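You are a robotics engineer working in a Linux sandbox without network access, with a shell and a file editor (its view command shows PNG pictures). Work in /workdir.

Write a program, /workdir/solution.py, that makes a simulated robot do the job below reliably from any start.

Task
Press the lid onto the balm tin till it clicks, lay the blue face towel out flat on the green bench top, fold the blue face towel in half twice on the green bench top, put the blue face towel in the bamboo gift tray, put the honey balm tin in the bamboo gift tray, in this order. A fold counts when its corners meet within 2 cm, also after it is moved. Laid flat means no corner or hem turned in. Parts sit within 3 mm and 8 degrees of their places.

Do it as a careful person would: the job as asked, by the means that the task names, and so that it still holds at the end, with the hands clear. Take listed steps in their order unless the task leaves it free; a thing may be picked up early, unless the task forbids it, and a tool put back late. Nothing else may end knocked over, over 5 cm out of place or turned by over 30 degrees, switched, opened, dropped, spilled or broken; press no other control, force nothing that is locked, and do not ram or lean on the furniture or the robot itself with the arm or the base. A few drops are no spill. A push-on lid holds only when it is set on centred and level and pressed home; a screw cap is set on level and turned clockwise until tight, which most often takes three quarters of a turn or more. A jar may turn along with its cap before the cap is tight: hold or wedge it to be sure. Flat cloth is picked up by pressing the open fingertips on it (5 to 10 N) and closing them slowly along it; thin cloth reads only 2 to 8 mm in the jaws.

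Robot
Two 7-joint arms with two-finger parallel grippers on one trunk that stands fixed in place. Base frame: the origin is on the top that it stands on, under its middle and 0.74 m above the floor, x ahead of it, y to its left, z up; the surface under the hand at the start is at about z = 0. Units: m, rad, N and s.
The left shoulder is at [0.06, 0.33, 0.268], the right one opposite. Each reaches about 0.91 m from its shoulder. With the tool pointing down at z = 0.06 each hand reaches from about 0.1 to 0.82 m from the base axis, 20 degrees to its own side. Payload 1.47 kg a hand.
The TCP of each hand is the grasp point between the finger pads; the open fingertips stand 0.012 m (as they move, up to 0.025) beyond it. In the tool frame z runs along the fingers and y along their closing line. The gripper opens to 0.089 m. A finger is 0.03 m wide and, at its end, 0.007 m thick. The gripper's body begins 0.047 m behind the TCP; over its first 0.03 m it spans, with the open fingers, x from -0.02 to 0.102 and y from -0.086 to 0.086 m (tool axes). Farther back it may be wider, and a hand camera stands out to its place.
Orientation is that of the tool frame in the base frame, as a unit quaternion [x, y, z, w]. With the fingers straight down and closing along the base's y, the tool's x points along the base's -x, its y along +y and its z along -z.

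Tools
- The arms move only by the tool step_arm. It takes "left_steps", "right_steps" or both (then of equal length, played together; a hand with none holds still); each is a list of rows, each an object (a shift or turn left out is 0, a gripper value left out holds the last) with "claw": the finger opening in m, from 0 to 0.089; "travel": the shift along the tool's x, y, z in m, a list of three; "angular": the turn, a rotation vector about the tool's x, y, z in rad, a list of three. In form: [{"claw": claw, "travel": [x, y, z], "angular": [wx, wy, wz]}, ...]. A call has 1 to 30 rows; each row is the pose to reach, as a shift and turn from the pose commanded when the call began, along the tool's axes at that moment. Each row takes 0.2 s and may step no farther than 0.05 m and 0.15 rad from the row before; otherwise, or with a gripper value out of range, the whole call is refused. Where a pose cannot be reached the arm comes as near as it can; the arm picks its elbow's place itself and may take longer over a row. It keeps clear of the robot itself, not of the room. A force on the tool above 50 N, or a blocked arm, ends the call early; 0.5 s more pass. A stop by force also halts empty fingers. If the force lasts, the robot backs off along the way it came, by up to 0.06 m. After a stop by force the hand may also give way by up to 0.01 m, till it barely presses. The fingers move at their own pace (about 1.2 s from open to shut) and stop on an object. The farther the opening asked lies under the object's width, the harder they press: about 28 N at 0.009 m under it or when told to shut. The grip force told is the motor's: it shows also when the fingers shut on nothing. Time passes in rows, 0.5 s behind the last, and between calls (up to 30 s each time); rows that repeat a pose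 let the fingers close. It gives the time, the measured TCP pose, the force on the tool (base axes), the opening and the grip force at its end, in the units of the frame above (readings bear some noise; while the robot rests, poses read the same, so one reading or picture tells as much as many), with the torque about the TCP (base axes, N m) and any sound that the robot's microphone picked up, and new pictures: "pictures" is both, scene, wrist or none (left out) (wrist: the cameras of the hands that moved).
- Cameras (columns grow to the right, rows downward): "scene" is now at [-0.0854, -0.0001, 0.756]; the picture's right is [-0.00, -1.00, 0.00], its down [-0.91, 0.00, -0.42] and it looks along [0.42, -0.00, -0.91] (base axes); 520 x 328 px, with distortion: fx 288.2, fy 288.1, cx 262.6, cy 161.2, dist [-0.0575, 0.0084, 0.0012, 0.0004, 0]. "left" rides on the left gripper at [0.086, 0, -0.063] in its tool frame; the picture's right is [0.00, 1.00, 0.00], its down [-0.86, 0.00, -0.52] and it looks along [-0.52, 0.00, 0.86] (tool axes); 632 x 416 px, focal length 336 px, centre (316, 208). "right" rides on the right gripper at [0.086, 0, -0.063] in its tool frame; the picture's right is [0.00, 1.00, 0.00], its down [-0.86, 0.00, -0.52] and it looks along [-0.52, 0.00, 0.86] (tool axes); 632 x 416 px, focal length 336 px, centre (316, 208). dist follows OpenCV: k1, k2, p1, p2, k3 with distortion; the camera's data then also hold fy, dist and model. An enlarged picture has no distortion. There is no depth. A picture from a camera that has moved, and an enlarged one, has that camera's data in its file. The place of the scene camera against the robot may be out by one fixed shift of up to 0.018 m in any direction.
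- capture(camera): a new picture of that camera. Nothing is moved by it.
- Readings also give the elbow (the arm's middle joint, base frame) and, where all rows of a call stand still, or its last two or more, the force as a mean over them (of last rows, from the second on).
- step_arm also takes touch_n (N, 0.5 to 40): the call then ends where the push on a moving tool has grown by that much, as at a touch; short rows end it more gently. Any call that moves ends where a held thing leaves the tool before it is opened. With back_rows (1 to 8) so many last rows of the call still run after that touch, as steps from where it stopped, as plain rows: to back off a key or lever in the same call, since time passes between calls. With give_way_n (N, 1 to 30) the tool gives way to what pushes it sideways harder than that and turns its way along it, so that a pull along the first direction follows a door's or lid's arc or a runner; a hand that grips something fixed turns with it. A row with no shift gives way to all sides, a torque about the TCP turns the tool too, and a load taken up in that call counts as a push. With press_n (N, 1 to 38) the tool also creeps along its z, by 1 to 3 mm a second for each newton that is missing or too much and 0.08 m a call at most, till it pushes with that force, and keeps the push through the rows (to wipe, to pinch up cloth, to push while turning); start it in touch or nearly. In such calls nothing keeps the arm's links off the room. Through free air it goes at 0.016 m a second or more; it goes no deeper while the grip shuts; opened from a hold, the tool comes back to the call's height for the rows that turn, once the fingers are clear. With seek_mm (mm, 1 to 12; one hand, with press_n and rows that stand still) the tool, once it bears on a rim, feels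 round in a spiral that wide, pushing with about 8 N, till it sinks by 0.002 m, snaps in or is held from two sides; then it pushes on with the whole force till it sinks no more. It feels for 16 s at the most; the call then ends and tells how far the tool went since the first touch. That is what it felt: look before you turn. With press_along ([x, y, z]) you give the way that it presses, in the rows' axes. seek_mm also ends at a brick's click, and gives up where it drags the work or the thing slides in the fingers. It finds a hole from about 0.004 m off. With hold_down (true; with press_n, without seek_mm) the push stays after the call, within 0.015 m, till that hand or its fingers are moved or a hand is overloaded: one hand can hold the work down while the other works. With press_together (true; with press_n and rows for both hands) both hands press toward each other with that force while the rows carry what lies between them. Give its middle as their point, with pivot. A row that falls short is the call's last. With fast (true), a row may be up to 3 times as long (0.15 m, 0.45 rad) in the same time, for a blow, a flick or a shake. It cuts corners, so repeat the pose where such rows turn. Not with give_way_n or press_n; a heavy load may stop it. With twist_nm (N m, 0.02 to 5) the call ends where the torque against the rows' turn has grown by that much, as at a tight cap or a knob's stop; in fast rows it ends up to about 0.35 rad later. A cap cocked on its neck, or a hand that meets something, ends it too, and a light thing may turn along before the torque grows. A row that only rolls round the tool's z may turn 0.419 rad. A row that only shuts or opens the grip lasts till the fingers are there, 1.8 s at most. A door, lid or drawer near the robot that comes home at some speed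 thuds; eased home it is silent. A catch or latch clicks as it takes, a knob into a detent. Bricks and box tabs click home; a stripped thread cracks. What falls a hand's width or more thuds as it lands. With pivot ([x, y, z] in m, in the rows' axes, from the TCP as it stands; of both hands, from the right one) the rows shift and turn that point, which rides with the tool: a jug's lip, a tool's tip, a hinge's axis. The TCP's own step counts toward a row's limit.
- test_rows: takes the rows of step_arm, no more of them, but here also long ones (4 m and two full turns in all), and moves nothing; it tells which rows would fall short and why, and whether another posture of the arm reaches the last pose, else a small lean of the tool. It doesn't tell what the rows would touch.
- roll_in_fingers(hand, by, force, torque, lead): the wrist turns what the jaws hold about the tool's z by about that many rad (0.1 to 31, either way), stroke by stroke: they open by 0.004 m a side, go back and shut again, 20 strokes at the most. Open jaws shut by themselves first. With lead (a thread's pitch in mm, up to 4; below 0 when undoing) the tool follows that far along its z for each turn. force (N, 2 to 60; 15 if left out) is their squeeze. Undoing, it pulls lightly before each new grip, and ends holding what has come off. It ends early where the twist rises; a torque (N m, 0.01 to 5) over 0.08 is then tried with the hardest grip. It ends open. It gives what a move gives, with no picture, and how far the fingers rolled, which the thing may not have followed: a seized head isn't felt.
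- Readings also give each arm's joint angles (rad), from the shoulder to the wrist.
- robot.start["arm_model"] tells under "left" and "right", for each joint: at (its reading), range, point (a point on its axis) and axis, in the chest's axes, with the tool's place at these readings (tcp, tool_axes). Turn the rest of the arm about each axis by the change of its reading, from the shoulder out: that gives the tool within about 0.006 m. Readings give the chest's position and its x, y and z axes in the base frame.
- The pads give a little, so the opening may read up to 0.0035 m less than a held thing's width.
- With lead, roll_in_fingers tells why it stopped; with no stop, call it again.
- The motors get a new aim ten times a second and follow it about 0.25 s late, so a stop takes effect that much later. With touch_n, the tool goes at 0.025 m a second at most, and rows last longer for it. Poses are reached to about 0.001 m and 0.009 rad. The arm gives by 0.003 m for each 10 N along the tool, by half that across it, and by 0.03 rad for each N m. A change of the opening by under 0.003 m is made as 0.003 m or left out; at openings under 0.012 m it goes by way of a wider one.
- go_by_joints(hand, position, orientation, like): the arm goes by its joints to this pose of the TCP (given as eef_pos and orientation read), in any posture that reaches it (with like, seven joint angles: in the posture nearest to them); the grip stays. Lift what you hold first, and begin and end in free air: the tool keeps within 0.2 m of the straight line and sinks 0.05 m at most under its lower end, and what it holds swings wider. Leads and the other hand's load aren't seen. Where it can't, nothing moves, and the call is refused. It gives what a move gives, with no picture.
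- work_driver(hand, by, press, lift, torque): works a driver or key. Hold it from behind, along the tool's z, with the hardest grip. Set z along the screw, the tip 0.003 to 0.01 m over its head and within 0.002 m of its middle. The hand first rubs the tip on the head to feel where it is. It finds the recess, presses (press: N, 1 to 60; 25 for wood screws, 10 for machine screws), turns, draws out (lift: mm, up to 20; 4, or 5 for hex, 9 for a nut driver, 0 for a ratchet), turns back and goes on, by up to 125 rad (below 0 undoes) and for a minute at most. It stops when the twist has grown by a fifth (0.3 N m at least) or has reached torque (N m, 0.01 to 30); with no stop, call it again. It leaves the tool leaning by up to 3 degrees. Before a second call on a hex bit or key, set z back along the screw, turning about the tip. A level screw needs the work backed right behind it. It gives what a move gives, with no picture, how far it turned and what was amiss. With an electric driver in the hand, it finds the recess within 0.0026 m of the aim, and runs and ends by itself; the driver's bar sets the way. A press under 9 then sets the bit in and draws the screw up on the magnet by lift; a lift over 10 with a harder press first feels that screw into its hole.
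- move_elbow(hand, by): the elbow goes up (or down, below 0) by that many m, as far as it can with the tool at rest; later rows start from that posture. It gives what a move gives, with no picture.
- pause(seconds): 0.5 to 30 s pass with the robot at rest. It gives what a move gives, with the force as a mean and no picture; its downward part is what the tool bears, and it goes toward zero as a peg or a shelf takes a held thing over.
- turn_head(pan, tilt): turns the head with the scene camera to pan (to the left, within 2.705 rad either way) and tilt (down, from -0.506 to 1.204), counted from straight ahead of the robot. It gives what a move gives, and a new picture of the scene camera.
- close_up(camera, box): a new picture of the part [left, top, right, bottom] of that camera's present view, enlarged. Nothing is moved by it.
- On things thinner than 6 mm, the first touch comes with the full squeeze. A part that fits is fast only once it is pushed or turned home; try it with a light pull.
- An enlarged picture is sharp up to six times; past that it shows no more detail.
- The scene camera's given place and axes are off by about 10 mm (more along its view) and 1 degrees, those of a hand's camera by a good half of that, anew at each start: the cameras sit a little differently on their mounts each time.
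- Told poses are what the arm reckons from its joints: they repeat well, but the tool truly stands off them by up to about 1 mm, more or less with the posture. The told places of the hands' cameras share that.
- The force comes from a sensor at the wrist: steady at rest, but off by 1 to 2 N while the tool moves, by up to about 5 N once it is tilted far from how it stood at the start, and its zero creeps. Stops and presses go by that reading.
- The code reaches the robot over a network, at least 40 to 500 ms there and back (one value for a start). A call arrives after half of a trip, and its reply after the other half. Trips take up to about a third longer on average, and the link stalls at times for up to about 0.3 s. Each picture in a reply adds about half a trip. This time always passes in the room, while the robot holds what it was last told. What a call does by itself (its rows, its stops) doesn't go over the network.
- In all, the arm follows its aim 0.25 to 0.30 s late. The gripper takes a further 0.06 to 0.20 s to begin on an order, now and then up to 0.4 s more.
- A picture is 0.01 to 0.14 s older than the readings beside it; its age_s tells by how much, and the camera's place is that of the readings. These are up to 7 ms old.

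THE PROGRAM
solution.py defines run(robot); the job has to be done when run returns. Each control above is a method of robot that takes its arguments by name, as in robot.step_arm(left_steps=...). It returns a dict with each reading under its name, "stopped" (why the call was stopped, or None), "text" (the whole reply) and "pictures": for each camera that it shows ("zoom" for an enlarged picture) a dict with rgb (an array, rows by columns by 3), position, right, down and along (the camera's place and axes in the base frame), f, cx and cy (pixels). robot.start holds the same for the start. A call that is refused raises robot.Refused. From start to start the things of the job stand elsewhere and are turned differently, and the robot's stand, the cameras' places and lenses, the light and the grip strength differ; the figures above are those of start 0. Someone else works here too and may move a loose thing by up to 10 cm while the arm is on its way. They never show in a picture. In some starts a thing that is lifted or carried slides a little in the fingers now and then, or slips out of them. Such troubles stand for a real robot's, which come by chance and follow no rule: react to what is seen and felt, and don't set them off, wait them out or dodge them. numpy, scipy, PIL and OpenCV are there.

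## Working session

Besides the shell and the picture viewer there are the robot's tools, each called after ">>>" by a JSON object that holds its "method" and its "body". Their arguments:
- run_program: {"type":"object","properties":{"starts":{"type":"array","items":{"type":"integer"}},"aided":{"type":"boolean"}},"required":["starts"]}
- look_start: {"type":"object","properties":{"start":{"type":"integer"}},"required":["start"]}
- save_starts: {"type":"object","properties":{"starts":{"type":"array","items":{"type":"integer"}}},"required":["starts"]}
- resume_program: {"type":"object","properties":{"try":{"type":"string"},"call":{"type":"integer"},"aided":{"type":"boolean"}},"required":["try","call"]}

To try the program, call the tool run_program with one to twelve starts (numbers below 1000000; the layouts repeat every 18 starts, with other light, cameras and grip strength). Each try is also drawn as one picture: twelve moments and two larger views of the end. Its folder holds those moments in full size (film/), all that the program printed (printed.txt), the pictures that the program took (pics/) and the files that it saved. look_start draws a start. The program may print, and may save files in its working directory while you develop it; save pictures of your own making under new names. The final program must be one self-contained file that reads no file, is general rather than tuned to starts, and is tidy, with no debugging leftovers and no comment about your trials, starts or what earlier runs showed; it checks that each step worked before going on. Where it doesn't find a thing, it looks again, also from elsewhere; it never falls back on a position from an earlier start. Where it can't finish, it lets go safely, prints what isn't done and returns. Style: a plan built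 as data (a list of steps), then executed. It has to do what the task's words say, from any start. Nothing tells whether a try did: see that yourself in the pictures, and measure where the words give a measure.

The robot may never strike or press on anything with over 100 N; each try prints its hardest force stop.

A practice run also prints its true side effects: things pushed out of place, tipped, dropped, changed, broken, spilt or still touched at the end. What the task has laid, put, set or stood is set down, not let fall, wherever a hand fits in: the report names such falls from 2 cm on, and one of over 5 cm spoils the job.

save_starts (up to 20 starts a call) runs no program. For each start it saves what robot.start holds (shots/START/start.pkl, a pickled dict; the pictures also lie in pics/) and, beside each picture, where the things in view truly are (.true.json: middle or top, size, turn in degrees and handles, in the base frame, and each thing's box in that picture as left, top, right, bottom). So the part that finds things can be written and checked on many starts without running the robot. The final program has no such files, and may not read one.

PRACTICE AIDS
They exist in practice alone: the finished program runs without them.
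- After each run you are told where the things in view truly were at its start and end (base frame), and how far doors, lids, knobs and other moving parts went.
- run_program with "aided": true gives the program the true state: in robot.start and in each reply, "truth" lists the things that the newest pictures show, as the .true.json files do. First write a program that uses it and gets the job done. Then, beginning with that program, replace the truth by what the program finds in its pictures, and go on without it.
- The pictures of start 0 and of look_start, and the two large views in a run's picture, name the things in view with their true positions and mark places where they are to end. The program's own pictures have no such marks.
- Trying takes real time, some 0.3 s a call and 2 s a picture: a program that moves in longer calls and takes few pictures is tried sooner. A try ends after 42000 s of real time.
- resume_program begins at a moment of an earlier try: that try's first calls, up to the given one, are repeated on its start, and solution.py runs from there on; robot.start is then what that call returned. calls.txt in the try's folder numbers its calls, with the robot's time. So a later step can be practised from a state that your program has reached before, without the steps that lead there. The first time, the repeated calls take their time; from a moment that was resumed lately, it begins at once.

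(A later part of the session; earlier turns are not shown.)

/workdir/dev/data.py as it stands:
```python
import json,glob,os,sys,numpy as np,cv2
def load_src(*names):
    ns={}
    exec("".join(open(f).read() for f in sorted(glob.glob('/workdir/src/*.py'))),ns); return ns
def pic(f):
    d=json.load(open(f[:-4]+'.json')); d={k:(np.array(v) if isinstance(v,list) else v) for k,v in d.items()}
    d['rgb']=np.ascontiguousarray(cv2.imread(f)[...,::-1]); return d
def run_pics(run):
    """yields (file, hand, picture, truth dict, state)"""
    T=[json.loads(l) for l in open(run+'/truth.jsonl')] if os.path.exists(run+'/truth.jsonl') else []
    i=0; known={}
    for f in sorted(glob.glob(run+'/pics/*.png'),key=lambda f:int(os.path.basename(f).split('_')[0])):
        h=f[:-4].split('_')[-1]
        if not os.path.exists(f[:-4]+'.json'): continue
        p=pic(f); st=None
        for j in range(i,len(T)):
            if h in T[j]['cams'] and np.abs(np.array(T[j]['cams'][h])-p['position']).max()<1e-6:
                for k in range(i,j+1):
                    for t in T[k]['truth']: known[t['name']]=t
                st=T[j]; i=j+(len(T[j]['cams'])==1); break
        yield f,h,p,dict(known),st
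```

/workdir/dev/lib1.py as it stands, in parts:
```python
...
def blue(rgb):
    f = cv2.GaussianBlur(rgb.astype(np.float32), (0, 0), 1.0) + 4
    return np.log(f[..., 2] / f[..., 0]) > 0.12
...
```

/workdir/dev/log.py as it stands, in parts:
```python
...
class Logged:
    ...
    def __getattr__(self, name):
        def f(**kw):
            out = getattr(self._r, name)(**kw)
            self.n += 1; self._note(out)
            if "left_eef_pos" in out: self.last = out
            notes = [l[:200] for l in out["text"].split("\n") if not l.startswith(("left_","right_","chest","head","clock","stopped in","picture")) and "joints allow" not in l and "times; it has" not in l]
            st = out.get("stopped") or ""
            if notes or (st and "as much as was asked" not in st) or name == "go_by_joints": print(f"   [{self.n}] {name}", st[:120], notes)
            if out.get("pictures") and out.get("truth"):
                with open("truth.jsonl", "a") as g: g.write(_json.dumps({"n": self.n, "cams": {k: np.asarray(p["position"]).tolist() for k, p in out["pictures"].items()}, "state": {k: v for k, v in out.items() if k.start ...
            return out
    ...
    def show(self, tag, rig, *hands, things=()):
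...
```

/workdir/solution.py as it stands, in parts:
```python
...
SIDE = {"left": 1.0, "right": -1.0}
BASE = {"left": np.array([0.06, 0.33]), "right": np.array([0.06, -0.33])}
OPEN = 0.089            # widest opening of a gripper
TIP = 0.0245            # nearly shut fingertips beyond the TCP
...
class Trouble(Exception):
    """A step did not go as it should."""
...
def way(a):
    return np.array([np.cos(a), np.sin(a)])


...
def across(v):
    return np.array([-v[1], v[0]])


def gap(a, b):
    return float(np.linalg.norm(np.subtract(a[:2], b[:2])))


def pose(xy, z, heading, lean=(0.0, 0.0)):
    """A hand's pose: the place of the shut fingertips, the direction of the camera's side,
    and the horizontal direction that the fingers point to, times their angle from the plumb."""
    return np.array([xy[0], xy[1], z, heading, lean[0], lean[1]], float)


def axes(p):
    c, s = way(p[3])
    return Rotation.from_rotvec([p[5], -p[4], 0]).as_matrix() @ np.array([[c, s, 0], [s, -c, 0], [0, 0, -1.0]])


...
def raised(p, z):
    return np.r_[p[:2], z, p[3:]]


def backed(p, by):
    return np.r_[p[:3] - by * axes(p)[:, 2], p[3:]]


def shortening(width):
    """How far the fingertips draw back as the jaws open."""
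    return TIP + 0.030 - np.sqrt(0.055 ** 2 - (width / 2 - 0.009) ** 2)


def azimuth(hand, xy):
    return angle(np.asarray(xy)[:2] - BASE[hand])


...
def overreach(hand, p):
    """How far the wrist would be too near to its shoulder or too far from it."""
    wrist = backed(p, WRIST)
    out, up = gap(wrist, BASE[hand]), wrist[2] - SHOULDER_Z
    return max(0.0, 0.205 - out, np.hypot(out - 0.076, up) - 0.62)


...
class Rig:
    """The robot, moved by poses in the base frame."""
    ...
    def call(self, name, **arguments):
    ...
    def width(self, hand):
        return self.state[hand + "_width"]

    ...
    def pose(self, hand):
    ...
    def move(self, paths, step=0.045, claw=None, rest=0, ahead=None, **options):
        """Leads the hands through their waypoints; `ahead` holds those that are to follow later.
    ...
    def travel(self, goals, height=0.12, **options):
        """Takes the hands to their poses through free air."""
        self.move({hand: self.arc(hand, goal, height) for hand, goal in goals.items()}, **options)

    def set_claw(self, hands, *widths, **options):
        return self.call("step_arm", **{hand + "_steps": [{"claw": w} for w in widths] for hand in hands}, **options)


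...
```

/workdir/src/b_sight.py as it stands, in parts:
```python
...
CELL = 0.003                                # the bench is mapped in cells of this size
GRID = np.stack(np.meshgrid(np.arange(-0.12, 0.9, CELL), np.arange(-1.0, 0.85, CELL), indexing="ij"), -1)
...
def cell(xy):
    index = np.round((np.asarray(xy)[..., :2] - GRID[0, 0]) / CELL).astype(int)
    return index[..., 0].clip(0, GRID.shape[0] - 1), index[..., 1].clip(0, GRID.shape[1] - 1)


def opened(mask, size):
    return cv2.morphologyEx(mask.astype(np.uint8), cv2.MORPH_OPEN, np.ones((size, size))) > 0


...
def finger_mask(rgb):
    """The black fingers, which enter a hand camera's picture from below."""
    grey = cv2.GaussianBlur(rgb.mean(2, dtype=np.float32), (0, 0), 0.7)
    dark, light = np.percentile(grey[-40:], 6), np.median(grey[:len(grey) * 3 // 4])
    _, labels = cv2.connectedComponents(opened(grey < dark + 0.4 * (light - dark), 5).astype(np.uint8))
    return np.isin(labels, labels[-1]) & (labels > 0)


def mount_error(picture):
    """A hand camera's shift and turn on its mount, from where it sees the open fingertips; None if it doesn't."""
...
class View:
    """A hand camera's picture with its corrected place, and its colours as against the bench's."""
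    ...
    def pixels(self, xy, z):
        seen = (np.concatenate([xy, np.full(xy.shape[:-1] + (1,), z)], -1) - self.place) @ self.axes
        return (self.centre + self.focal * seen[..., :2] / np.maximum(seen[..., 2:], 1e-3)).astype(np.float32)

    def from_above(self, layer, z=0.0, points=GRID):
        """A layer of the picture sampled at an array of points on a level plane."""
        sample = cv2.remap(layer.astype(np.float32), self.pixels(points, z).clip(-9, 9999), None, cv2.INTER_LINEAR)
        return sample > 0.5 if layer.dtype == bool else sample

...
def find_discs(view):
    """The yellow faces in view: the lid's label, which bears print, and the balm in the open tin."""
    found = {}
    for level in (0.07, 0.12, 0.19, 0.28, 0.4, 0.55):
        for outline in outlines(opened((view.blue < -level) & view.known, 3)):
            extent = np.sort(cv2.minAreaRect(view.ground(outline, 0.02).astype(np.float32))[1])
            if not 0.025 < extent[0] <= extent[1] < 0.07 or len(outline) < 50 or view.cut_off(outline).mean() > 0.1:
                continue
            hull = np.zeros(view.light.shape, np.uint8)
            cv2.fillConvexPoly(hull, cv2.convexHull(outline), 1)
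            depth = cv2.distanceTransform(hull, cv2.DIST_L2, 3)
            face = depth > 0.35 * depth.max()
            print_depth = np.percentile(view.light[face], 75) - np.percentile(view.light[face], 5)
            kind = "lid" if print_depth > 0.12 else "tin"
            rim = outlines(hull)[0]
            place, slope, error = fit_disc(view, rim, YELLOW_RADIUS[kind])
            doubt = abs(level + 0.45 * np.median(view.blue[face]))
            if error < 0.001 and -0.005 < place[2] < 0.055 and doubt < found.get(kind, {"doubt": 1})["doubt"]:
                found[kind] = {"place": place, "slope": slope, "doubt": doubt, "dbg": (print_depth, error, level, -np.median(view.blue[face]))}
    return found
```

```bash
cd /workdir; python3 - <<'EOF'
s=open('src/b_sight.py').read()
s=s.replace("for level in (0.07, 0.12, 0.19, 0.28, 0.4, 0.55):","for level in (0.0, 0.04, 0.08, 0.14, 0.22, 0.32, 0.45):")
s=s.replace("doubt = abs(level + 0.45 * np.median(view.blue[face]))","doubt = abs(level + np.log(0.58 + 0.5 * np.exp(np.median(view.blue[face]))))   # 0: half way to the rim's colour")
open('src/b_sight.py','w').write(s)
EOF
cat > src/d_work.py <<'EOF'


# ---------------------------------------------------------------- the work place

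PARKED = {"left": pose((0.36, 0.46), 0.25, 0.4), "right": pose((0.36, -0.30), 0.30, 0.1)}


def looking_down(hand, xy, height, heading=0.0):
    """The pose that holds a hand's camera plumb over a point, with the fingers out of its way."""
    p = pose(xy, height, heading, 0.35 * way(heading))
    p[:3] -= axes(p) @ [0.086, 0, -0.063 - TIP]
    return p


class Bench:
    """What the hands' cameras have shown of the work place."""

    def __init__(self, rig):
        self.rig = rig
        self.mounts = {hand: mount_error(rig.state["pictures"][hand]) for hand in SIDE}
        self.tints = dict.fromkeys(SIDE)
        self.bare = np.zeros(GRID.shape[:2], bool)
        self.discs = {}
        self.tray = None

    def look(self, hand):
        picture = self.rig.call("capture", camera=hand)["pictures"][hand]
        if self.mounts[hand] is None and self.rig.width(hand) > OPEN - 0.001:
            self.mounts[hand] = mount_error(picture)
        if self.mounts[hand] is None:
            raise Trouble(f"the {hand} camera doesn't show its fingertips")
        view = View(picture, self.mounts[hand], self.tints[hand])
        self.tints[hand] = view.tint
        known = view.from_above(view.known)
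        self.bare[known] = view.from_above(view.bench)[known]
        return view

    def look_from(self, hand, p):
        self.rig.travel({hand: p}, claw=OPEN, rest=1)
        return self.look(hand)

    def park(self, *hands):
        self.rig.travel({hand: PARKED[hand] for hand in hands}, claw=OPEN)

    def find_walls(self):
        for xy, heading in (((0.33, -0.25), 2.4), ((0.36, -0.28), 2.1), ((0.38, -0.18), 2.6)):
            walls = find_walls(self.look_from("right", pose(xy, 0.31, heading)))
            if walls is not None:
                self.rig.walls = walls
                return self.park("right")
        raise Trouble("the bench's edges are not in sight")

    def find_tray(self):
        x = self.rig.walls[0] - 0.24
        places = [(x, 0.3), (x, 0.1), (x, 0.5), (x - 0.1, 0.3)] if self.tray is None else [self.tray["middle"], (x, 0.3)]
        for _ in range(6):
            tray = find_tray(self.look_from("left", looking_down("left", places.pop(0), 0.46)))
            if tray and tray["whole"]:
                self.tray = tray
                return tray
            places = ([tray["middle"]] if tray else []) + places + [(x, 0.2), (x, 0.4)]
        raise Trouble("the tray is not in sight")

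    def find_disc(self, kind):
        """Looks round the left arm's base till the lid or the tin shows; gives its rough place."""
        sweep = [(-0.1, 0.33), (-1.1, 0.27), (0.9, 0.31), (-0.7, 0.48), (0.3, 0.45), (1.8, 0.28), (-0.55, 0.25), (0.4, 0.25)]
        while kind not in self.discs and sweep:
            outward, distance = sweep.pop(0)
            view = self.look_from("left", pose(BASE["left"] + distance * way(outward), 0.2, outward))
            self.discs.update({name: disc["place"] for name, disc in find_discs(view).items()})
        if kind not in self.discs:
            raise Trouble(f"the {kind} is not in sight")
        return self.discs[kind]

    def free_spot(self, clearance, cost):
        """The bare spot in the left hand's reach where a cost, given on the grid, is least."""
        bare = ~opened(~self.bare, 3)
        room = CELL * cv2.distanceTransform(bare.astype(np.uint8), cv2.DIST_L2, 5)
        fit = ((room > clearance) & (away(BASE["left"]) > 0.14) & (away(BASE["left"]) < 0.6) & (away((0, 0)) > 0.2)
               & (GRID[..., 0] < self.rig.walls[0] - 0.17) & (GRID[..., 0] > 0.02) & (GRID[..., 1] > -0.16))
        if not fit.any():
            raise Trouble("no free spot is in sight")
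        return GRID[fit][cost[fit].argmin()]


def away(xy):
    return np.linalg.norm(GRID - np.asarray(xy)[:2], axis=-1)


def beyond(value, limit):
    return np.maximum(0, value - limit)
EOF
cat > src/e_tin.py <<'EOF'


# ---------------------------------------------------------------- the tin and its lid

DISC_WIDTH = 0.054
GRIP_DEPTH = {"lid": 0.0105, "tin": 0.019}      # of the fingertips under the top
TIN_TOP, CLOSED_TOP = 0.026, 0.028
CARRY = 0.035                                   # how far a carried thing is lifted


def disc_grip(place, z, heading, lean):
    """The pose for a round thing, leaning back about the closing line, with the fingers' lowest edge at z."""
    xy = np.asarray(place)[:2] - 0.025 * lean * way(heading)
    return pose(xy, z + 0.015 * np.sin(lean) - shortening(DISC_WIDTH), heading, -lean * way(heading))


def least_lean(place, heading):
    return next((a for a in np.arange(0, 0.46, 0.025) if overreach("left", disc_grip(place, 0, heading, a)) == 0), None)


class Tin:
    """The left hand's work on the tin. Once it is shut, it is known by its lid."""

    def __init__(self, rig, bench):
        self.rig, self.bench = rig, bench
        self.spot = None
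        self.clicked = False

    def choose_grip(self, kind, place, slope, lean):
        """The heading and lean that keep the fingers clear of other things and across the thing's slope."""
        options = []
        for turn in np.arange(-1.5, 1.51, 0.15):
            heading = azimuth("left", place) + turn
            needed = least_lean(place, heading)
            line = across(way(heading))
            if needed is None or gap(place, BASE["left"]) - 0.086 * abs(np.sin(turn)) < 0.1:
                continue
            fingers = np.array([[place[:2] + side * out * line + along * way(heading)
                                 for out in (0.036, 0.041, 0.046) for along in (-0.015, 0, 0.015)] for side in (-1, 1)])
            cost = ((~self.bench.bare[cell(fingers)]).mean(1) ** 2).sum() + 6 * abs(slope @ line) + needed + 0.1 * abs(turn)
            for name, other in self.bench.discs.items():
                cost += 200 * (name != kind) * beyond(0.036, np.linalg.norm(fingers - other[:2], axis=-1).min())
            options.append((cost, heading, max(needed, lean)))
        if not options:
            raise Trouble(f"the {kind} is out of reach")
        return min(options)[1:]

    def sight(self, kind, lean=0.0):
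        """Hovers over the lid or tin, which may have been moved, till it lies right under the fingers."""
        for _ in range(5):
            place = self.bench.find_disc(kind)
            heading, slant = self.choose_grip(kind, place, np.zeros(2), lean)
            seen = find_discs(self.bench.look_from("left", backed(disc_grip(place, place[2], heading, slant), 0.09)))
            del self.bench.discs[kind]
            self.bench.discs.update({name: disc["place"] for name, disc in seen.items()})
            if kind in seen and gap(seen[kind]["place"], place) < 0.025:
                return seen[kind]
        raise Trouble(f"the {kind} is not where it showed")

    def squeeze(self):
        self.rig.set_claw(["left"], 0.03)
        self.check_hold()

    def check_hold(self):
        if not 0.046 < self.rig.width("left") < 0.06:
            raise Trouble("the left hand holds neither tin nor lid")

    def pick(self, kind, depth, lean=0.0):
        """Takes the lid or tin; gives the lean of the grip."""
        disc = self.sight(kind, lean)
        place = disc["place"]
        heading, lean = self.choose_grip(kind, place, disc["slope"], lean)
        grip = disc_grip(place, max(0.0015, place[2] - depth), heading, lean)
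        self.rig.move({"left": [backed(grip, 0.07), backed(grip, depth + 0.008)]}, claw=0.074)
        if self.rig.move({"left": grip}, step=0.004, touch_n=3):
            short = self.rig.pose("left")[2] - grip[2]
            if short > depth - 0.006:
                raise Trouble(f"a finger came down on the {kind}")
            self.rig.move({"left": raised(grip, grip[2] + short + 0.0045)})
        self.squeeze()
        return lean

    def set_down(self, over, drop, press=None):
        """Carries the held thing to a pose above its place, lowers it till it bears, and lets go."""
        self.rig.travel({"left": over}, height=max(over[2], self.rig.pose("left")[2] + CARRY))
        self.check_hold()
        if not self.rig.move({"left": raised(over, over[2] - drop)}, step=0.0025, touch_n=2):
            raise Trouble("nothing bore the thing that was set down")
        self.check_hold()
        if press:
            self.rig.call("step_arm", left_steps=[{}] * 4, press_n=press)
        self.rig.set_claw(["left"], 0.08)

    def move_to(self, kind, depth, spot, heading, floor=0.0):
        """Stands the lid or tin on a spot."""
        lean = self.pick(kind, depth, least_lean(spot, heading))
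        held = self.rig.pose("left")
        top = self.bench.discs.pop(kind)[2]
        over = disc_grip(spot, 0, heading, lean)
        body = GRIP_DEPTH["lid"] + 0.0015 if depth == GRIP_DEPTH["lid"] else TIN_TOP
        self.set_down(raised(over, held[2] - top + body + floor + 0.012), 0.024)
        self.bench.discs[kind] = np.r_[spot, body + floor]

    def centre(self, spot, z, heading):
        """Squeezes a thing from two sides, which centres it under the hand; ends holding it."""
        self.rig.move({"left": disc_grip(spot, z, heading + np.pi / 4, 0)})
        self.squeeze()
        self.rig.set_claw(["left"], 0.08)
        self.rig.move({"left": disc_grip(spot, z, heading - np.pi / 4, 0)})
        self.squeeze()

    def work_spot(self, kind, *others):
        place = self.bench.find_disc(kind)
        cost = away(place) + 20 * beyond(0.28, away(BASE["left"]))
        for other in others:
            cost = cost + 20 * beyond(0.115, away(other))
        return self.bench.free_spot(0.06, cost)

    def stand(self):
        """Stands the open tin level on a known spot of the bench."""
        self.spot, self.clicked = None, False
        spot = self.work_spot("tin", self.bench.find_disc("lid"))
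        heading = azimuth("left", spot)
        self.move_to("tin", GRIP_DEPTH["tin"], spot, heading)
        self.centre(spot, 0.008, heading)
        self.rig.set_claw(["left"], 0.08)
        self.spot = spot

    def stands(self):
        if self.spot is None:
            return False
        tin = self.sight("tin")
        return gap(tin["place"], self.spot) < 0.006 and tin["place"][2] < TIN_TOP + 0.008

    def cover(self):
        """Sets the lid on the tin, centred and level."""
        spot, heading = self.work_spot("lid", self.spot), azimuth("left", self.spot)
        self.move_to("lid", GRIP_DEPTH["lid"], spot, heading)
        self.centre(spot, 0.002, heading)
        del self.bench.discs["lid"]
        self.set_down(disc_grip(self.spot, TIN_TOP + 0.008, heading - np.pi / 4, 0), 0.022, press=5)
        self.bench.discs["lid"] = np.r_[self.spot, CLOSED_TOP]

    def covered(self):
        lid = self.sight("lid")
        return (gap(lid["place"], self.spot) < 0.007 and abs(lid["place"][2] - CLOSED_TOP - 0.001) < 0.006
                and np.linalg.norm(lid["slope"]) < 0.1)

    def press(self):
        """Pushes on the lid's middle with the shut fingertips, harder and harder, till it clicks."""
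        place = self.sight("lid")["place"]
        over = pose(place, CLOSED_TOP + 0.012, self.rig.pose("left")[3])
        self.rig.move({"left": raised(over, 0.07)}, claw=0.0, rest=5)
        self.rig.move({"left": over})
        self.rig.move({"left": raised(over, CLOSED_TOP - 0.004)}, step=0.0025, touch_n=3)
        for force in (12, 22, 31, 38):
            heard = self.rig.call("step_arm", left_steps=[{}] * 7, press_n=force).get("heard", "")
            if "snap" in heard or "click" in heard:
                self.clicked = True
                break
        self.rig.move({"left": raised(over, 0.07)})
EOF
cat > dev/build.sh <<'EOF'
#!/bin/bash
# usage: dev/build.sh <<EOF def run... ; builds an experiment
cat /workdir/src/[a-y]_*.py /workdir/dev/log.py - > /workdir/solution.py
python3 -m py_compile /workdir/solution.py
EOF
chmod +x dev/build.sh
sed -i 's/if notes or (st and/notes = [n for n in notes if n != "taken" and not n.startswith("stops so far")]\n            if notes or (st and/' dev/log.py
dev/build.sh <<'EOF'
TIN, LID = "honey balm tin", "balm tin lid"
def run(robot):
    L = Logged(robot); r = Rig(L); b = Bench(r); t = Tin(r, b)
    def S(tag): L.show(tag, r, "left", things=[TIN, LID])
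    b.find_walls(); print("walls", r.walls); print(b.find_tray())
    t.stand(); S(f"stood {t.spot}"); print(t.stands(), b.discs)
    t.cover(); S("covered"); print(t.covered(), b.discs)
    t.press(); S(f"pressed {t.clicked}")
    print(t.sight("lid"))
EOF
```

```text
(no output)
```

>>> {"method": "run_program", "body": {"starts": [22,26,24], "aided": true}}

```text
start 22: the program crashed; ended at 88 s after 46 calls; force stops 0; side effects: none; picture: runs/021_start22/film.png
truly, at the start (base frame, m): balm tin lid middle [0.255, 0.294, 0.012], turned 72.0 degrees; blue face towel middle [0.386, -0.237, 0.02], its own corners [[0.382, -0.125, 0.013], [0.464, -0.176, 0.003], [0.451, -0.198, 0.027], [0.234, -0.271, 0.003]], 27% lying open; green bench top top [0.314, 0.105, 0.0], turned -90.0 degrees; bamboo gift tray inside top [0.474, 0.399, 0.005], turned -8.0 degrees; honey balm tin middle [0.19, 0.369, 0.021], turned 156.0 degrees; balm board middle [0.241, 0.38, 0.005], turned -98.0 degrees
truly, at the end (base frame, m): balm tin lid middle [0.258, 0.295, 0.012], turned 65.0 degrees; blue face towel middle [0.386, -0.237, 0.02], its own corners [[0.382, -0.125, 0.013], [0.464, -0.176, 0.003], [0.451, -0.198, 0.027], [0.234, -0.271, 0.003]], 27% lying open; green bench top top [0.314, 0.105, 0.0], turned -90.0 degrees; bamboo gift tray inside top [0.474, 0.399, 0.005], turned -8.0 degrees; honey balm tin middle [0.315, 0.452, 0.018], turned -179.0 degrees; balm board middle [0.245, 0.392, 0.005], turned -100.0 degrees; bamboo gift tray middle [0.474, 0.399, 0.014], turned -8.0 degrees
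   [1] go_by_joints  []
walls [ 0.69  -0.502]
{'middle': array([0.476, 0.401]), 'length': array([0.145, 0.989]), 'size': array([0.215, 0.34 ]), 'whole': True}
[28] t=59.0 real=54 stood [0.312 0.452] | l [ 0.313  0.452  0.007 -0.336 -0.    -0.002] F[0.3, 0.0, -0.2] w=0.0802 g=0.0
      honey balm tin [0.315, 0.452, 0.018] tilt 14
      balm tin lid [0.258, 0.295, 0.012] tilt 12
Traceback (most recent call last):
  File "solution.py", line 718, in run
    t.stand(); S(f"stood {t.spot}"); print(t.stands(), b.discs)
                                           ~~~~~~~~^^
  File "solution.py", line 645, in stands
    tin = self.sight("tin")
  File "solution.py", line 571, in sight
    raise Trouble(f"the {kind} is not where it showed")
<run_path>.Trouble: the tin is not where it showed

start 26: the program ran to its end; ended at 109 s after 57 calls; force stops 0; side effects: none; picture: runs/021_start26/film.png
truly, at the start (base frame, m): balm tin lid middle [-0.006, 0.209, 0.006], turned 130.0 degrees; blue face towel middle [0.296, -0.32, 0.021], its own corners [[0.267, -0.212, 0.003], [0.364, -0.243, 0.003], [0.333, -0.261, 0.011], [0.166, -0.358, 0.014]], 26% lying open; green bench top top [0.215, -0.095, 0.0], turned -90.0 degrees; bamboo gift tray inside top [0.373, 0.223, 0.005], turned -2.0 degrees; honey balm tin middle [0.194, 0.184, 0.022], turned -73.0 degrees; bamboo gift tray middle [0.373, 0.223, 0.014], turned -2.0 degrees; balm board middle [0.157, 0.2, 0.005], turned -90.0 degrees
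truly, at the end (base frame, m): balm tin lid middle [0.199, 0.084, 0.022], turned -172.0 degrees; blue face towel middle [0.296, -0.32, 0.021], its own corners [[0.267, -0.212, 0.003], [0.364, -0.243, 0.003], [0.333, -0.261, 0.011], [0.166, -0.358, 0.014]], 26% lying open; green bench top top [0.215, -0.095, 0.0], turned -90.0 degrees; bamboo gift tray inside top [0.373, 0.223, 0.005], turned -2.0 degrees; honey balm tin middle [0.199, 0.084, 0.013], turned -95.0 degrees; balm board middle [0.156, 0.197, 0.005], turned -90.0 degrees; bamboo gift tray middle [0.373, 0.223, 0.014], turned -2.0 degrees
   [1] go_by_joints  []
walls [ 0.591 -0.688]
{'middle': array([0.376, 0.224]), 'length': array([0.038, 0.999]), 'size': array([0.216, 0.339]), 'whole': True}
[26] t=52.1 real=48 stood [0.198 0.086] | l [ 0.198  0.086  0.006 -1.843 -0.002 -0.001] F[0.2, 0.0, 0.4] w=0.0796 g=0.0
      honey balm tin [0.198, 0.086, 0.013] tilt 0
      balm tin lid [-0.006, 0.209, 0.006] tilt 0
True {'lid': array([-0.007,  0.212,  0.005]), 'tin': array([0.198, 0.086, 0.021])}
[45] t=88.9 real=88 covered | l [ 0.199  0.085  0.017 -1.843  0.003 -0.   ] F[0.0, 0.2, 0.0] w=0.0796 g=0.1
      honey balm tin [0.198, 0.085, 0.013] tilt 0
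      balm tin lid [0.199, 0.085, 0.024] tilt 0
True {'tin': array([0.198, 0.086, 0.021]), 'lid': array([0.2  , 0.082, 0.033])}
   [54] step_arm  ['heard: snap']
[55] t=106.3 real=107 pressed True | l [ 0.199  0.083  0.062 -1.05  -0.    -0.004] F[0.3, 0.3, 0.2] w=0.0 g=18.4
      honey balm tin [0.199, 0.084, 0.013] tilt 0
      balm tin lid [0.199, 0.084, 0.022] tilt 0
{'place': array([0.2  , 0.081, 0.032]), 'slope': array([0.023, 0.002]), 'doubt': np.float32(0.00038285553), 'dbg': (np.float32(0.3419547), np.float64(0.00019067176034342614), 0.14, np.float32(0.5457928))}

start 24: the program crashed; ended at 100 s after 46 calls; force stops 0; side effects: balm board was pushed out of place; balm board is still touched; balm lid is still touched; picture: runs/021_start24/film.png
truly, at the start (base frame, m): balm tin lid middle [0.065, 0.177, 0.006], turned -65.0 degrees; blue face towel middle [0.399, -0.428, 0.021], its own corners [[0.403, -0.318, 0.02], [0.484, -0.372, 0.003], [0.468, -0.394, 0.016], [0.244, -0.464, 0.003]], 27% lying open; green bench top top [0.315, -0.195, 0.0], turned -90.0 degrees; bamboo gift tray inside top [0.475, 0.096, 0.005], turned -4.0 degrees; honey balm tin middle [0.29, -0.011, 0.021], turned -138.0 degrees; bamboo gift tray middle [0.475, 0.096, 0.014], turned -4.0 degrees; balm board middle [0.241, 0.071, 0.005], turned -78.0 degrees
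truly, at the end (base frame, m): balm tin lid middle [0.176, 0.078, 0.027], turned -107.0 degrees; blue face towel middle [0.399, -0.428, 0.021], its own corners [[0.403, -0.318, 0.02], [0.484, -0.372, 0.003], [0.468, -0.394, 0.016], [0.244, -0.464, 0.003]], 27% lying open; green bench top top [0.315, -0.195, 0.0], turned -90.0 degrees; bamboo gift tray inside top [0.475, 0.096, 0.005], turned -4.0 degrees; honey balm tin middle [0.288, -0.097, 0.013], turned -118.0 degrees; balm board middle [0.194, 0.006, 0.004], turned -121.0 degrees; bamboo gift tray middle [0.475, 0.096, 0.014], turned -4.0 degrees
   [1] go_by_joints  []
walls [ 0.693 -0.79 ]
{'middle': array([0.478, 0.102]), 'length': array([0.068, 0.998]), 'size': array([0.215, 0.339]), 'whole': True}
[31] t=70.4 real=63 stood [ 0.288 -0.097] | l [ 0.288 -0.097  0.005 -1.869  0.003 -0.   ] F[0.0, -0.3, 0.2] w=0.0795 g=0.0
      honey balm tin [0.288, -0.097, 0.013] tilt 0
      balm tin lid [0.065, 0.177, 0.006] tilt 0
True {'lid': array([0.058, 0.186, 0.001]), 'tin': array([ 0.287, -0.096,  0.019])}
Traceback (most recent call last):
  File "solution.py", line 719, in run
    t.cover(); S("covered"); print(t.covered(), b.discs)
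    ~~~~~~~^^
  File "solution.py", line 652, in cover
    self.centre(spot, 0.002, heading)
    ~~~~~~~~~~~^^^^^^^^^^^^^^^^^^^^^^
  File "solution.py", line 623, in centre
    self.squeeze()
    ~~~~~~~~~~~~^^
  File "solution.py", line 575, in squeeze
    self.check_hold()
    ~~~~~~~~~~~~~~~^^
  File "solution.py", line 579, in check_hold
    raise Trouble("the left hand holds neither tin nor lid")
<run_path>.Trouble: the left hand holds neither tin nor lid
```

```bash
cd /workdir; cat > dev/t_mask.py <<'EOF'
import sys; sys.path.insert(0,'/workdir/dev')
from data import *
globals().update(load_src())
rows=[]
for run in sys.argv[2:]:
    mounts,tints={},{}; k=0
    for f,h,p,T,st in run_pics(run):
        if h not in SIDE: continue
        if mounts.get(h) is None:
            mounts[h]=mount_error(p)
            if st is None: continue
        v=View(p,mounts[h],tints.get(h)); tints[h]=v.tint; k+=1
        if str(k) not in sys.argv[1].split(','): continue
        g=lambda a,s: cv2.cvtColor(np.clip(128+a*s,0,255).astype(np.uint8),cv2.COLOR_GRAY2RGB)
        m=p['rgb'].copy(); m[v.bench]=(m[v.bench]*0.5+[0,100,0]).astype(np.uint8)
        rows.append(cv2.resize(np.hstack([p['rgb'],g(v.red,600),g(v.blue,400),m]),None,fx=0.62,fy=0.62,interpolation=cv2.INTER_AREA))
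cv2.imwrite('/workdir/v/a.png',np.vstack(rows)[...,::-1])
EOF
python3 dev/t_mask.py 2,3 runs/021_start22 runs/021_start24 runs/021_start26; python3 dev/t_sight.py runs/021_start2?
```

```text
left mount None
right mount [ 3.2  2.2  5.7 -0.4  0.4 -2.5]
003_right.png tint [ -5.5 -19. ] walls [ -1.5 -12. ]
left mount [-4.1 -5.3 -1.8  1.2 -3.2 -7.5]
008_left.png tint [  0.  -18.2] tray [1.9 2. ] [215.4 340.4] -0.3 | lid [-0.4  0.8  1.5] tilt 16/14 print 0.24 err 0.49 lv 0.22/0.79 | tin [-15.5   5.1  -8.4] tilt 24/20 print 0.09 err 0.88 lv 0.04/0.13
010_left.png | lid [ 4.6 -0.3  9.6] tilt 15/14 print 0.30 err 0.41 lv 0.22/0.79
013_left.png | lid [ 4.1 -0.5  9.5] tilt 14/14 print 0.30 err 0.36 lv 0.22/0.78
015_left.png | lid [2.2 1.2 2.3] tilt 12/14 print 0.26 err 0.38 lv 0.14/0.54
018_left.png | tin [-8.8 -3.4  5.4] tilt 21/20 print 0.09 err 0.63 lv 0.08/0.17
020_left.png | lid [ 0.8  0.8 10.1] tilt 14/14 print 0.36 err 0.22 lv 0.14/0.65 | tin [-10.6  -1.5   5.1] tilt 21/20 print 0.10 err 0.41 lv 0.04/0.24
039_left.png | lid [ 63.3 158.8  27.5] tilt 14/12 print 0.20 err 0.22 lv 0.04/0.25
041_left.png | tin [1.8 3.4 8.5] tilt 15/14 print 0.04 err 0.36 lv 0.04/0.29 | lid [4.  0.2 8.6] tilt 11/12 print 0.29 err 0.34 lv 0.22/0.79
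044_left.png | lid [2.1 1.7 7.9] tilt 12/12 print 0.32 err 0.30 lv 0.22/0.70
046_left.png | tin [2.3 2.6 9.6] tilt 14/14 print 0.03 err 0.33 lv 0.04/0.30 | lid [ 5.9 -0.3 11.1] tilt 13/12 print 0.29 err 0.35 lv 0.22/0.80
049_left.png | lid [3.6 2.9 9.4] tilt 12/12 print 0.33 err 0.26 lv 0.22/0.69
051_left.png | tin [2.8 2.6 9.7] tilt 16/14 print 0.03 err 0.43 lv 0.04/0.29 | lid [ 3.2 -0.1  7.2] tilt 12/12 print 0.29 err 0.39 lv 0.22/0.79
054_left.png | lid [3.  2.4 8.6] tilt 12/12 print 0.33 err 0.28 lv 0.22/0.70
056_left.png | tin [2.1 2.8 9. ] tilt 16/14 print 0.04 err 0.37 lv 0.04/0.29 | lid [ 4.  -0.1  8.3] tilt 12/12 print 0.29 err 0.34 lv 0.22/0.79
059_left.png | lid [2.6 2.6 8.5] tilt 12/12 print 0.32 err 0.27 lv 0.22/0.69
left mount [-1.4  7.1 -2.6 -1.7 -0.   2.6]
right mount [  4.5   3.3 -10.4  -0.9   1.8   2.8]
005_right.png tint [ -1.6 -16.2] walls [0.5 0. ]
010_left.png tint [  5.9 -21. ] tray [2.9 6.2] [214.8 339.1] 0.1 | lid [5.  4.9 4.2] tilt 2/0 print 0.24 err 0.46 lv 0.08/0.48 | tin [ -3.3 -16.3 -10. ] tilt 23/21 print 0.04 err 0.74 lv 0.08/0.14
012_left.png | lid [-5.9  0.7 -3.8] tilt 1/0 print 0.18 err 0.59 lv 0.08/0.42
015_left.png | lid [-0.4  2.4  0.3] tilt 2/0 print 0.20 err 0.62 lv 0.08/0.42
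017_left.png | lid [ 4.8 -1.7  6.8] tilt 2/0 print 0.24 err 0.32 lv 0.14/0.58
020_left.png | lid [ 7.5 22.7 13.1] tilt 2/0 print 0.20 err 0.53 lv 0.14/0.56
023_left.png | lid [-7.   8.7 -5.3] tilt 0/0 print 0.19 err 0.54 lv 0.08/0.42 | tin [-0.7 -4.1  4.5] tilt 22/21 print 0.02 err 0.43 lv 0.08/0.26
025_left.png | tin [ 0.2 -2.4  3.6] tilt 20/21 print 0.02 err 0.26 lv 0.04/0.26
044_left.png | tin [-0.9  0.8  5.9] tilt 0/0 print 0.02 err 0.19 lv 0.04/0.28
046_left.png | lid [-0.2 -3.   7.8] tilt 1/0 print 0.44 err 0.19 lv 0.14/0.51
left mount [ 1.2  2.3 -2.2 -0.6  0.9  2.5]
right mount [-2.3 -6.2  3.9  1.4 -2.  -4.7]
003_right.png tint [  0.1 -21.9] walls [-1.5  2. ]
008_left.png tint [-1.8 -9.7] tray [3.1 1.1] [215.6 339.3] -0.2 | lid [-1.6  0.3 -3.2] tilt 1/0 print 0.20 err 0.42 lv 0.08/0.54 | tin [ 0.4 -0.8  6.9] tilt 5/0 print 0.03 err 0.56 lv 0.04/0.16
010_left.png | lid [-12.5  -1.1  -5.1] tilt 1/0 print 0.14 err 0.62 lv 0.08/0.44
013_left.png | lid [-18.   -2.3  -8.5] tilt 1/0 print 0.14 err 0.61 lv 0.08/0.44
015_left.png | lid [-1.5  3.3 -0.5] tilt 1/0 print 0.25 err 0.39 lv 0.14/0.58 | tin [0.8 2.8 6. ] tilt 4/0 print 0.04 err 0.43 lv 0.04/0.09
018_left.png | tin [-1.2  1.1  7.6] tilt 1/0 print 0.04 err 0.21 lv 0.04/0.22
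036_left.png | tin [-0.4  0.4  8.2] tilt 2/0 print 0.02 err 0.20 lv 0.04/0.21
039_left.png | lid [-1.4 -3.   8.9] tilt 1/0 print 0.34 err 0.21 lv 0.08/0.44
062_left.png | lid [ 1.1 -2.8  8.8] tilt 2/0 print 0.35 err 0.18 lv 0.14/0.58
064_left.png | lid [ 0.8 -3.5  8.8] tilt 1/0 print 0.35 err 0.19 lv 0.14/0.55
074_left.png | lid [ 1.1 -2.8  9.9] tilt 1/0 print 0.34 err 0.19 lv 0.14/0.55
```

View /workdir/v/a.png

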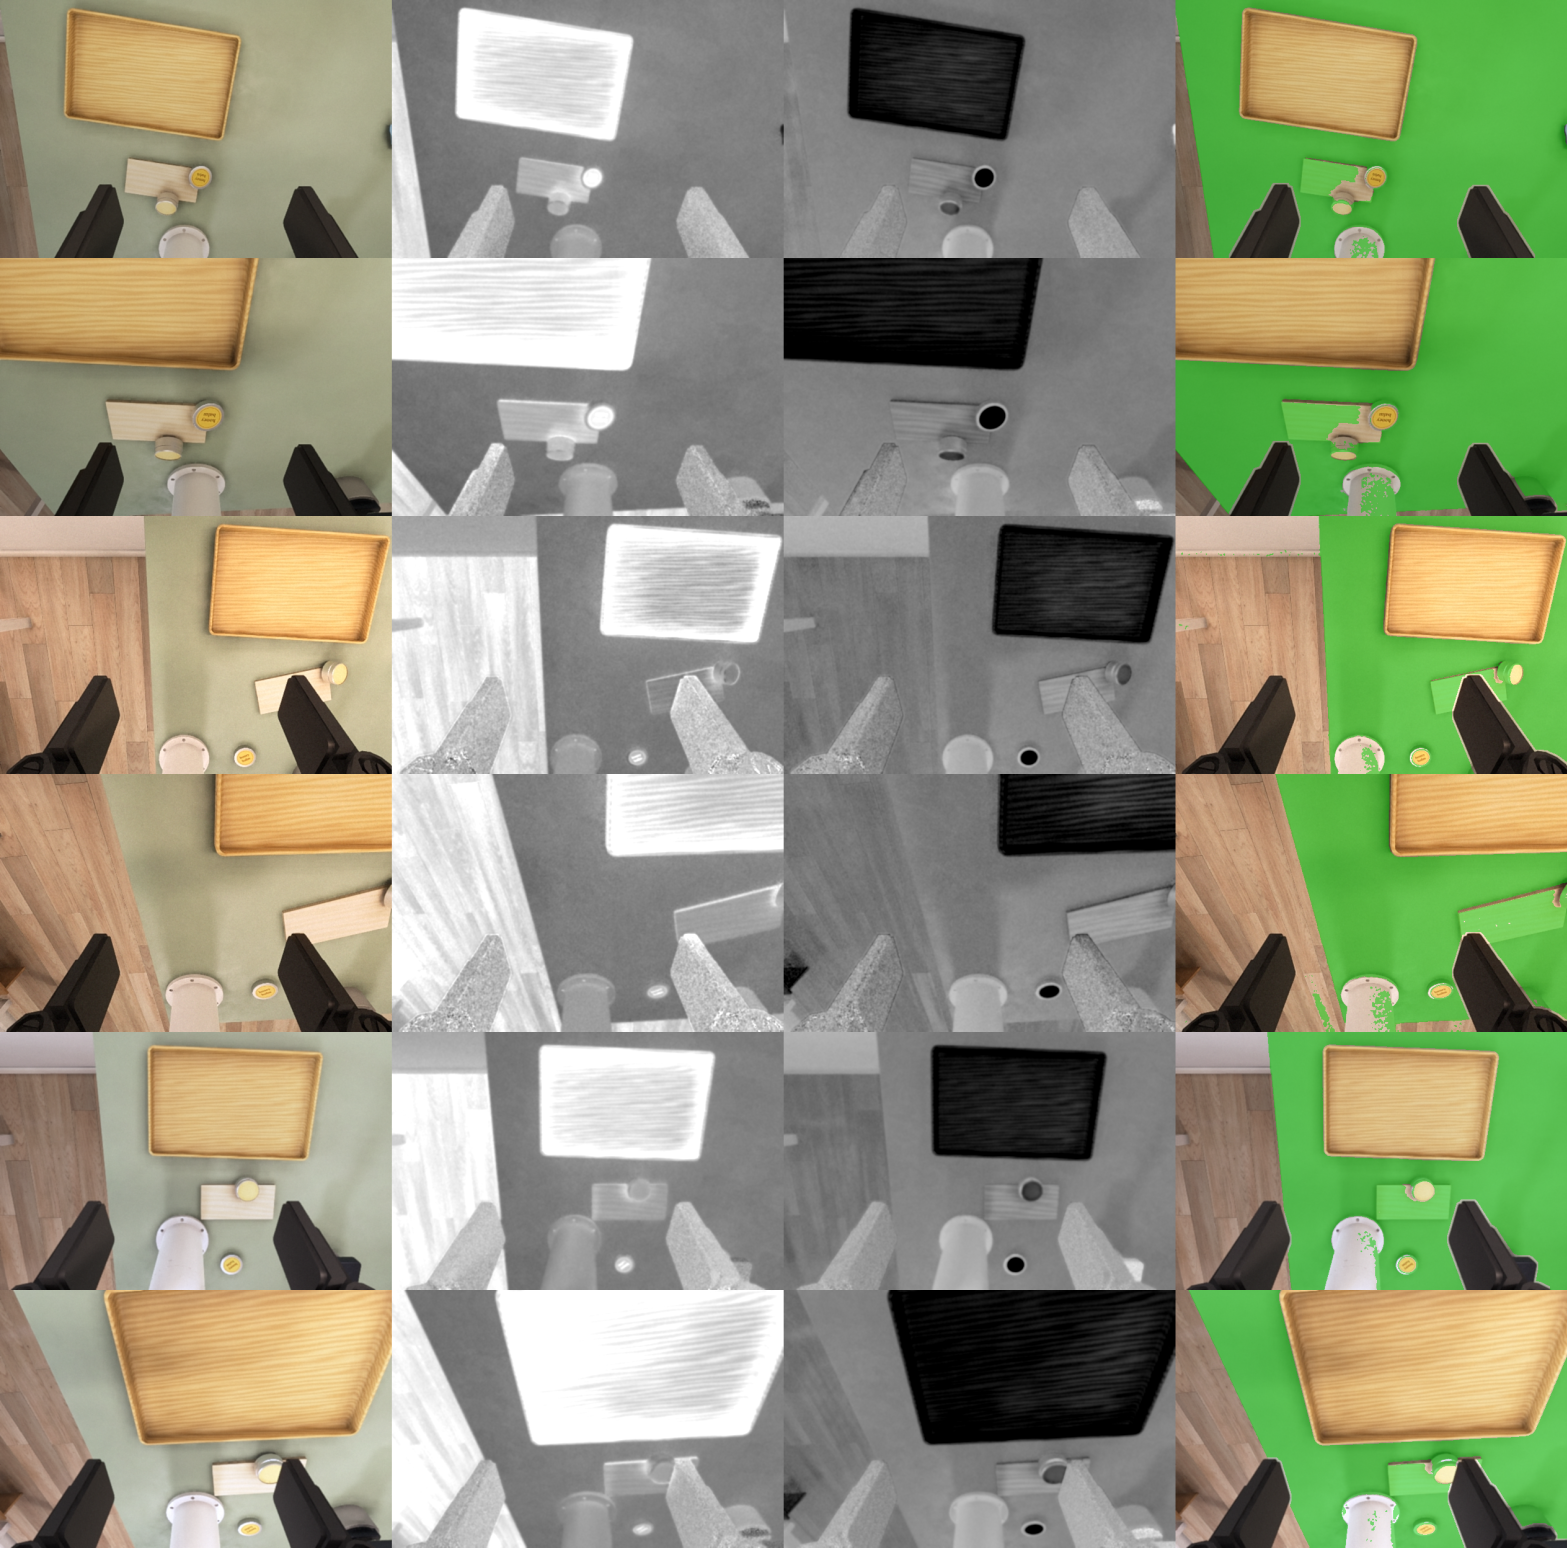

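```bash
cd /workdir; python3 - <<'EOF'
import sys; sys.path.insert(0,'/workdir/dev')
from data import *
globals().update(load_src())
rows=[]
for run,names in (('runs/021_start22',['039','044','020']),('runs/019_start11',['023','014']),('runs/021_start26',['015'])):
    mounts,tints={},{}
    for f,h,p,T,st in run_pics(run):
        if h!='left': continue
        if mounts.get(h) is None:
            mounts[h]=mount_error(p)
            if st is None: continue
        v=View(p,mounts[h],tints.get(h)); 
        if h not in tints: print(v.tint, np.median(v.red[v.bench]), np.median(v.blue[v.bench]))
        tints[h]=v.tint
        if os.path.basename(f)[:3] not in names: continue
        g=lambda a,s: cv2.cvtColor(np.clip(128+a*s,0,255).astype(np.uint8),cv2.COLOR_GRAY2RGB)
        c=v.pixels(np.array(T['honey balm tin']['centre'][:2]),0.025).astype(int); y0=np.clip(c[1]-75,0,266); sl=np.s_[y0:y0+150,c[0]-75:c[0]+75]
        rows.append(cv2.resize(np.vstack([p['rgb'][sl],g(v.red,600)[sl],g(v.blue,400)[sl]]),None,fx=1.7,fy=1.7))
cv2.imwrite('/workdir/v/a.png',np.hstack(rows)[...,::-1])
p=pic('runs/021_start22/pics/000_left.png'); cv2.imwrite('v/b.png',np.hstack([p['rgb'][...,::-1],cv2.cvtColor(finger_mask(p['rgb']).astype(np.uint8)*255,8)]))
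EOF
```

```text
[ 2.1008202e-05 -1.8211998e-01] -0.0014634406 0.0018936545
[-0.0038846  -0.22869939] -0.0024412428 0.006545007
[-0.01760735 -0.09727047] -0.002213342 0.0016960949
```

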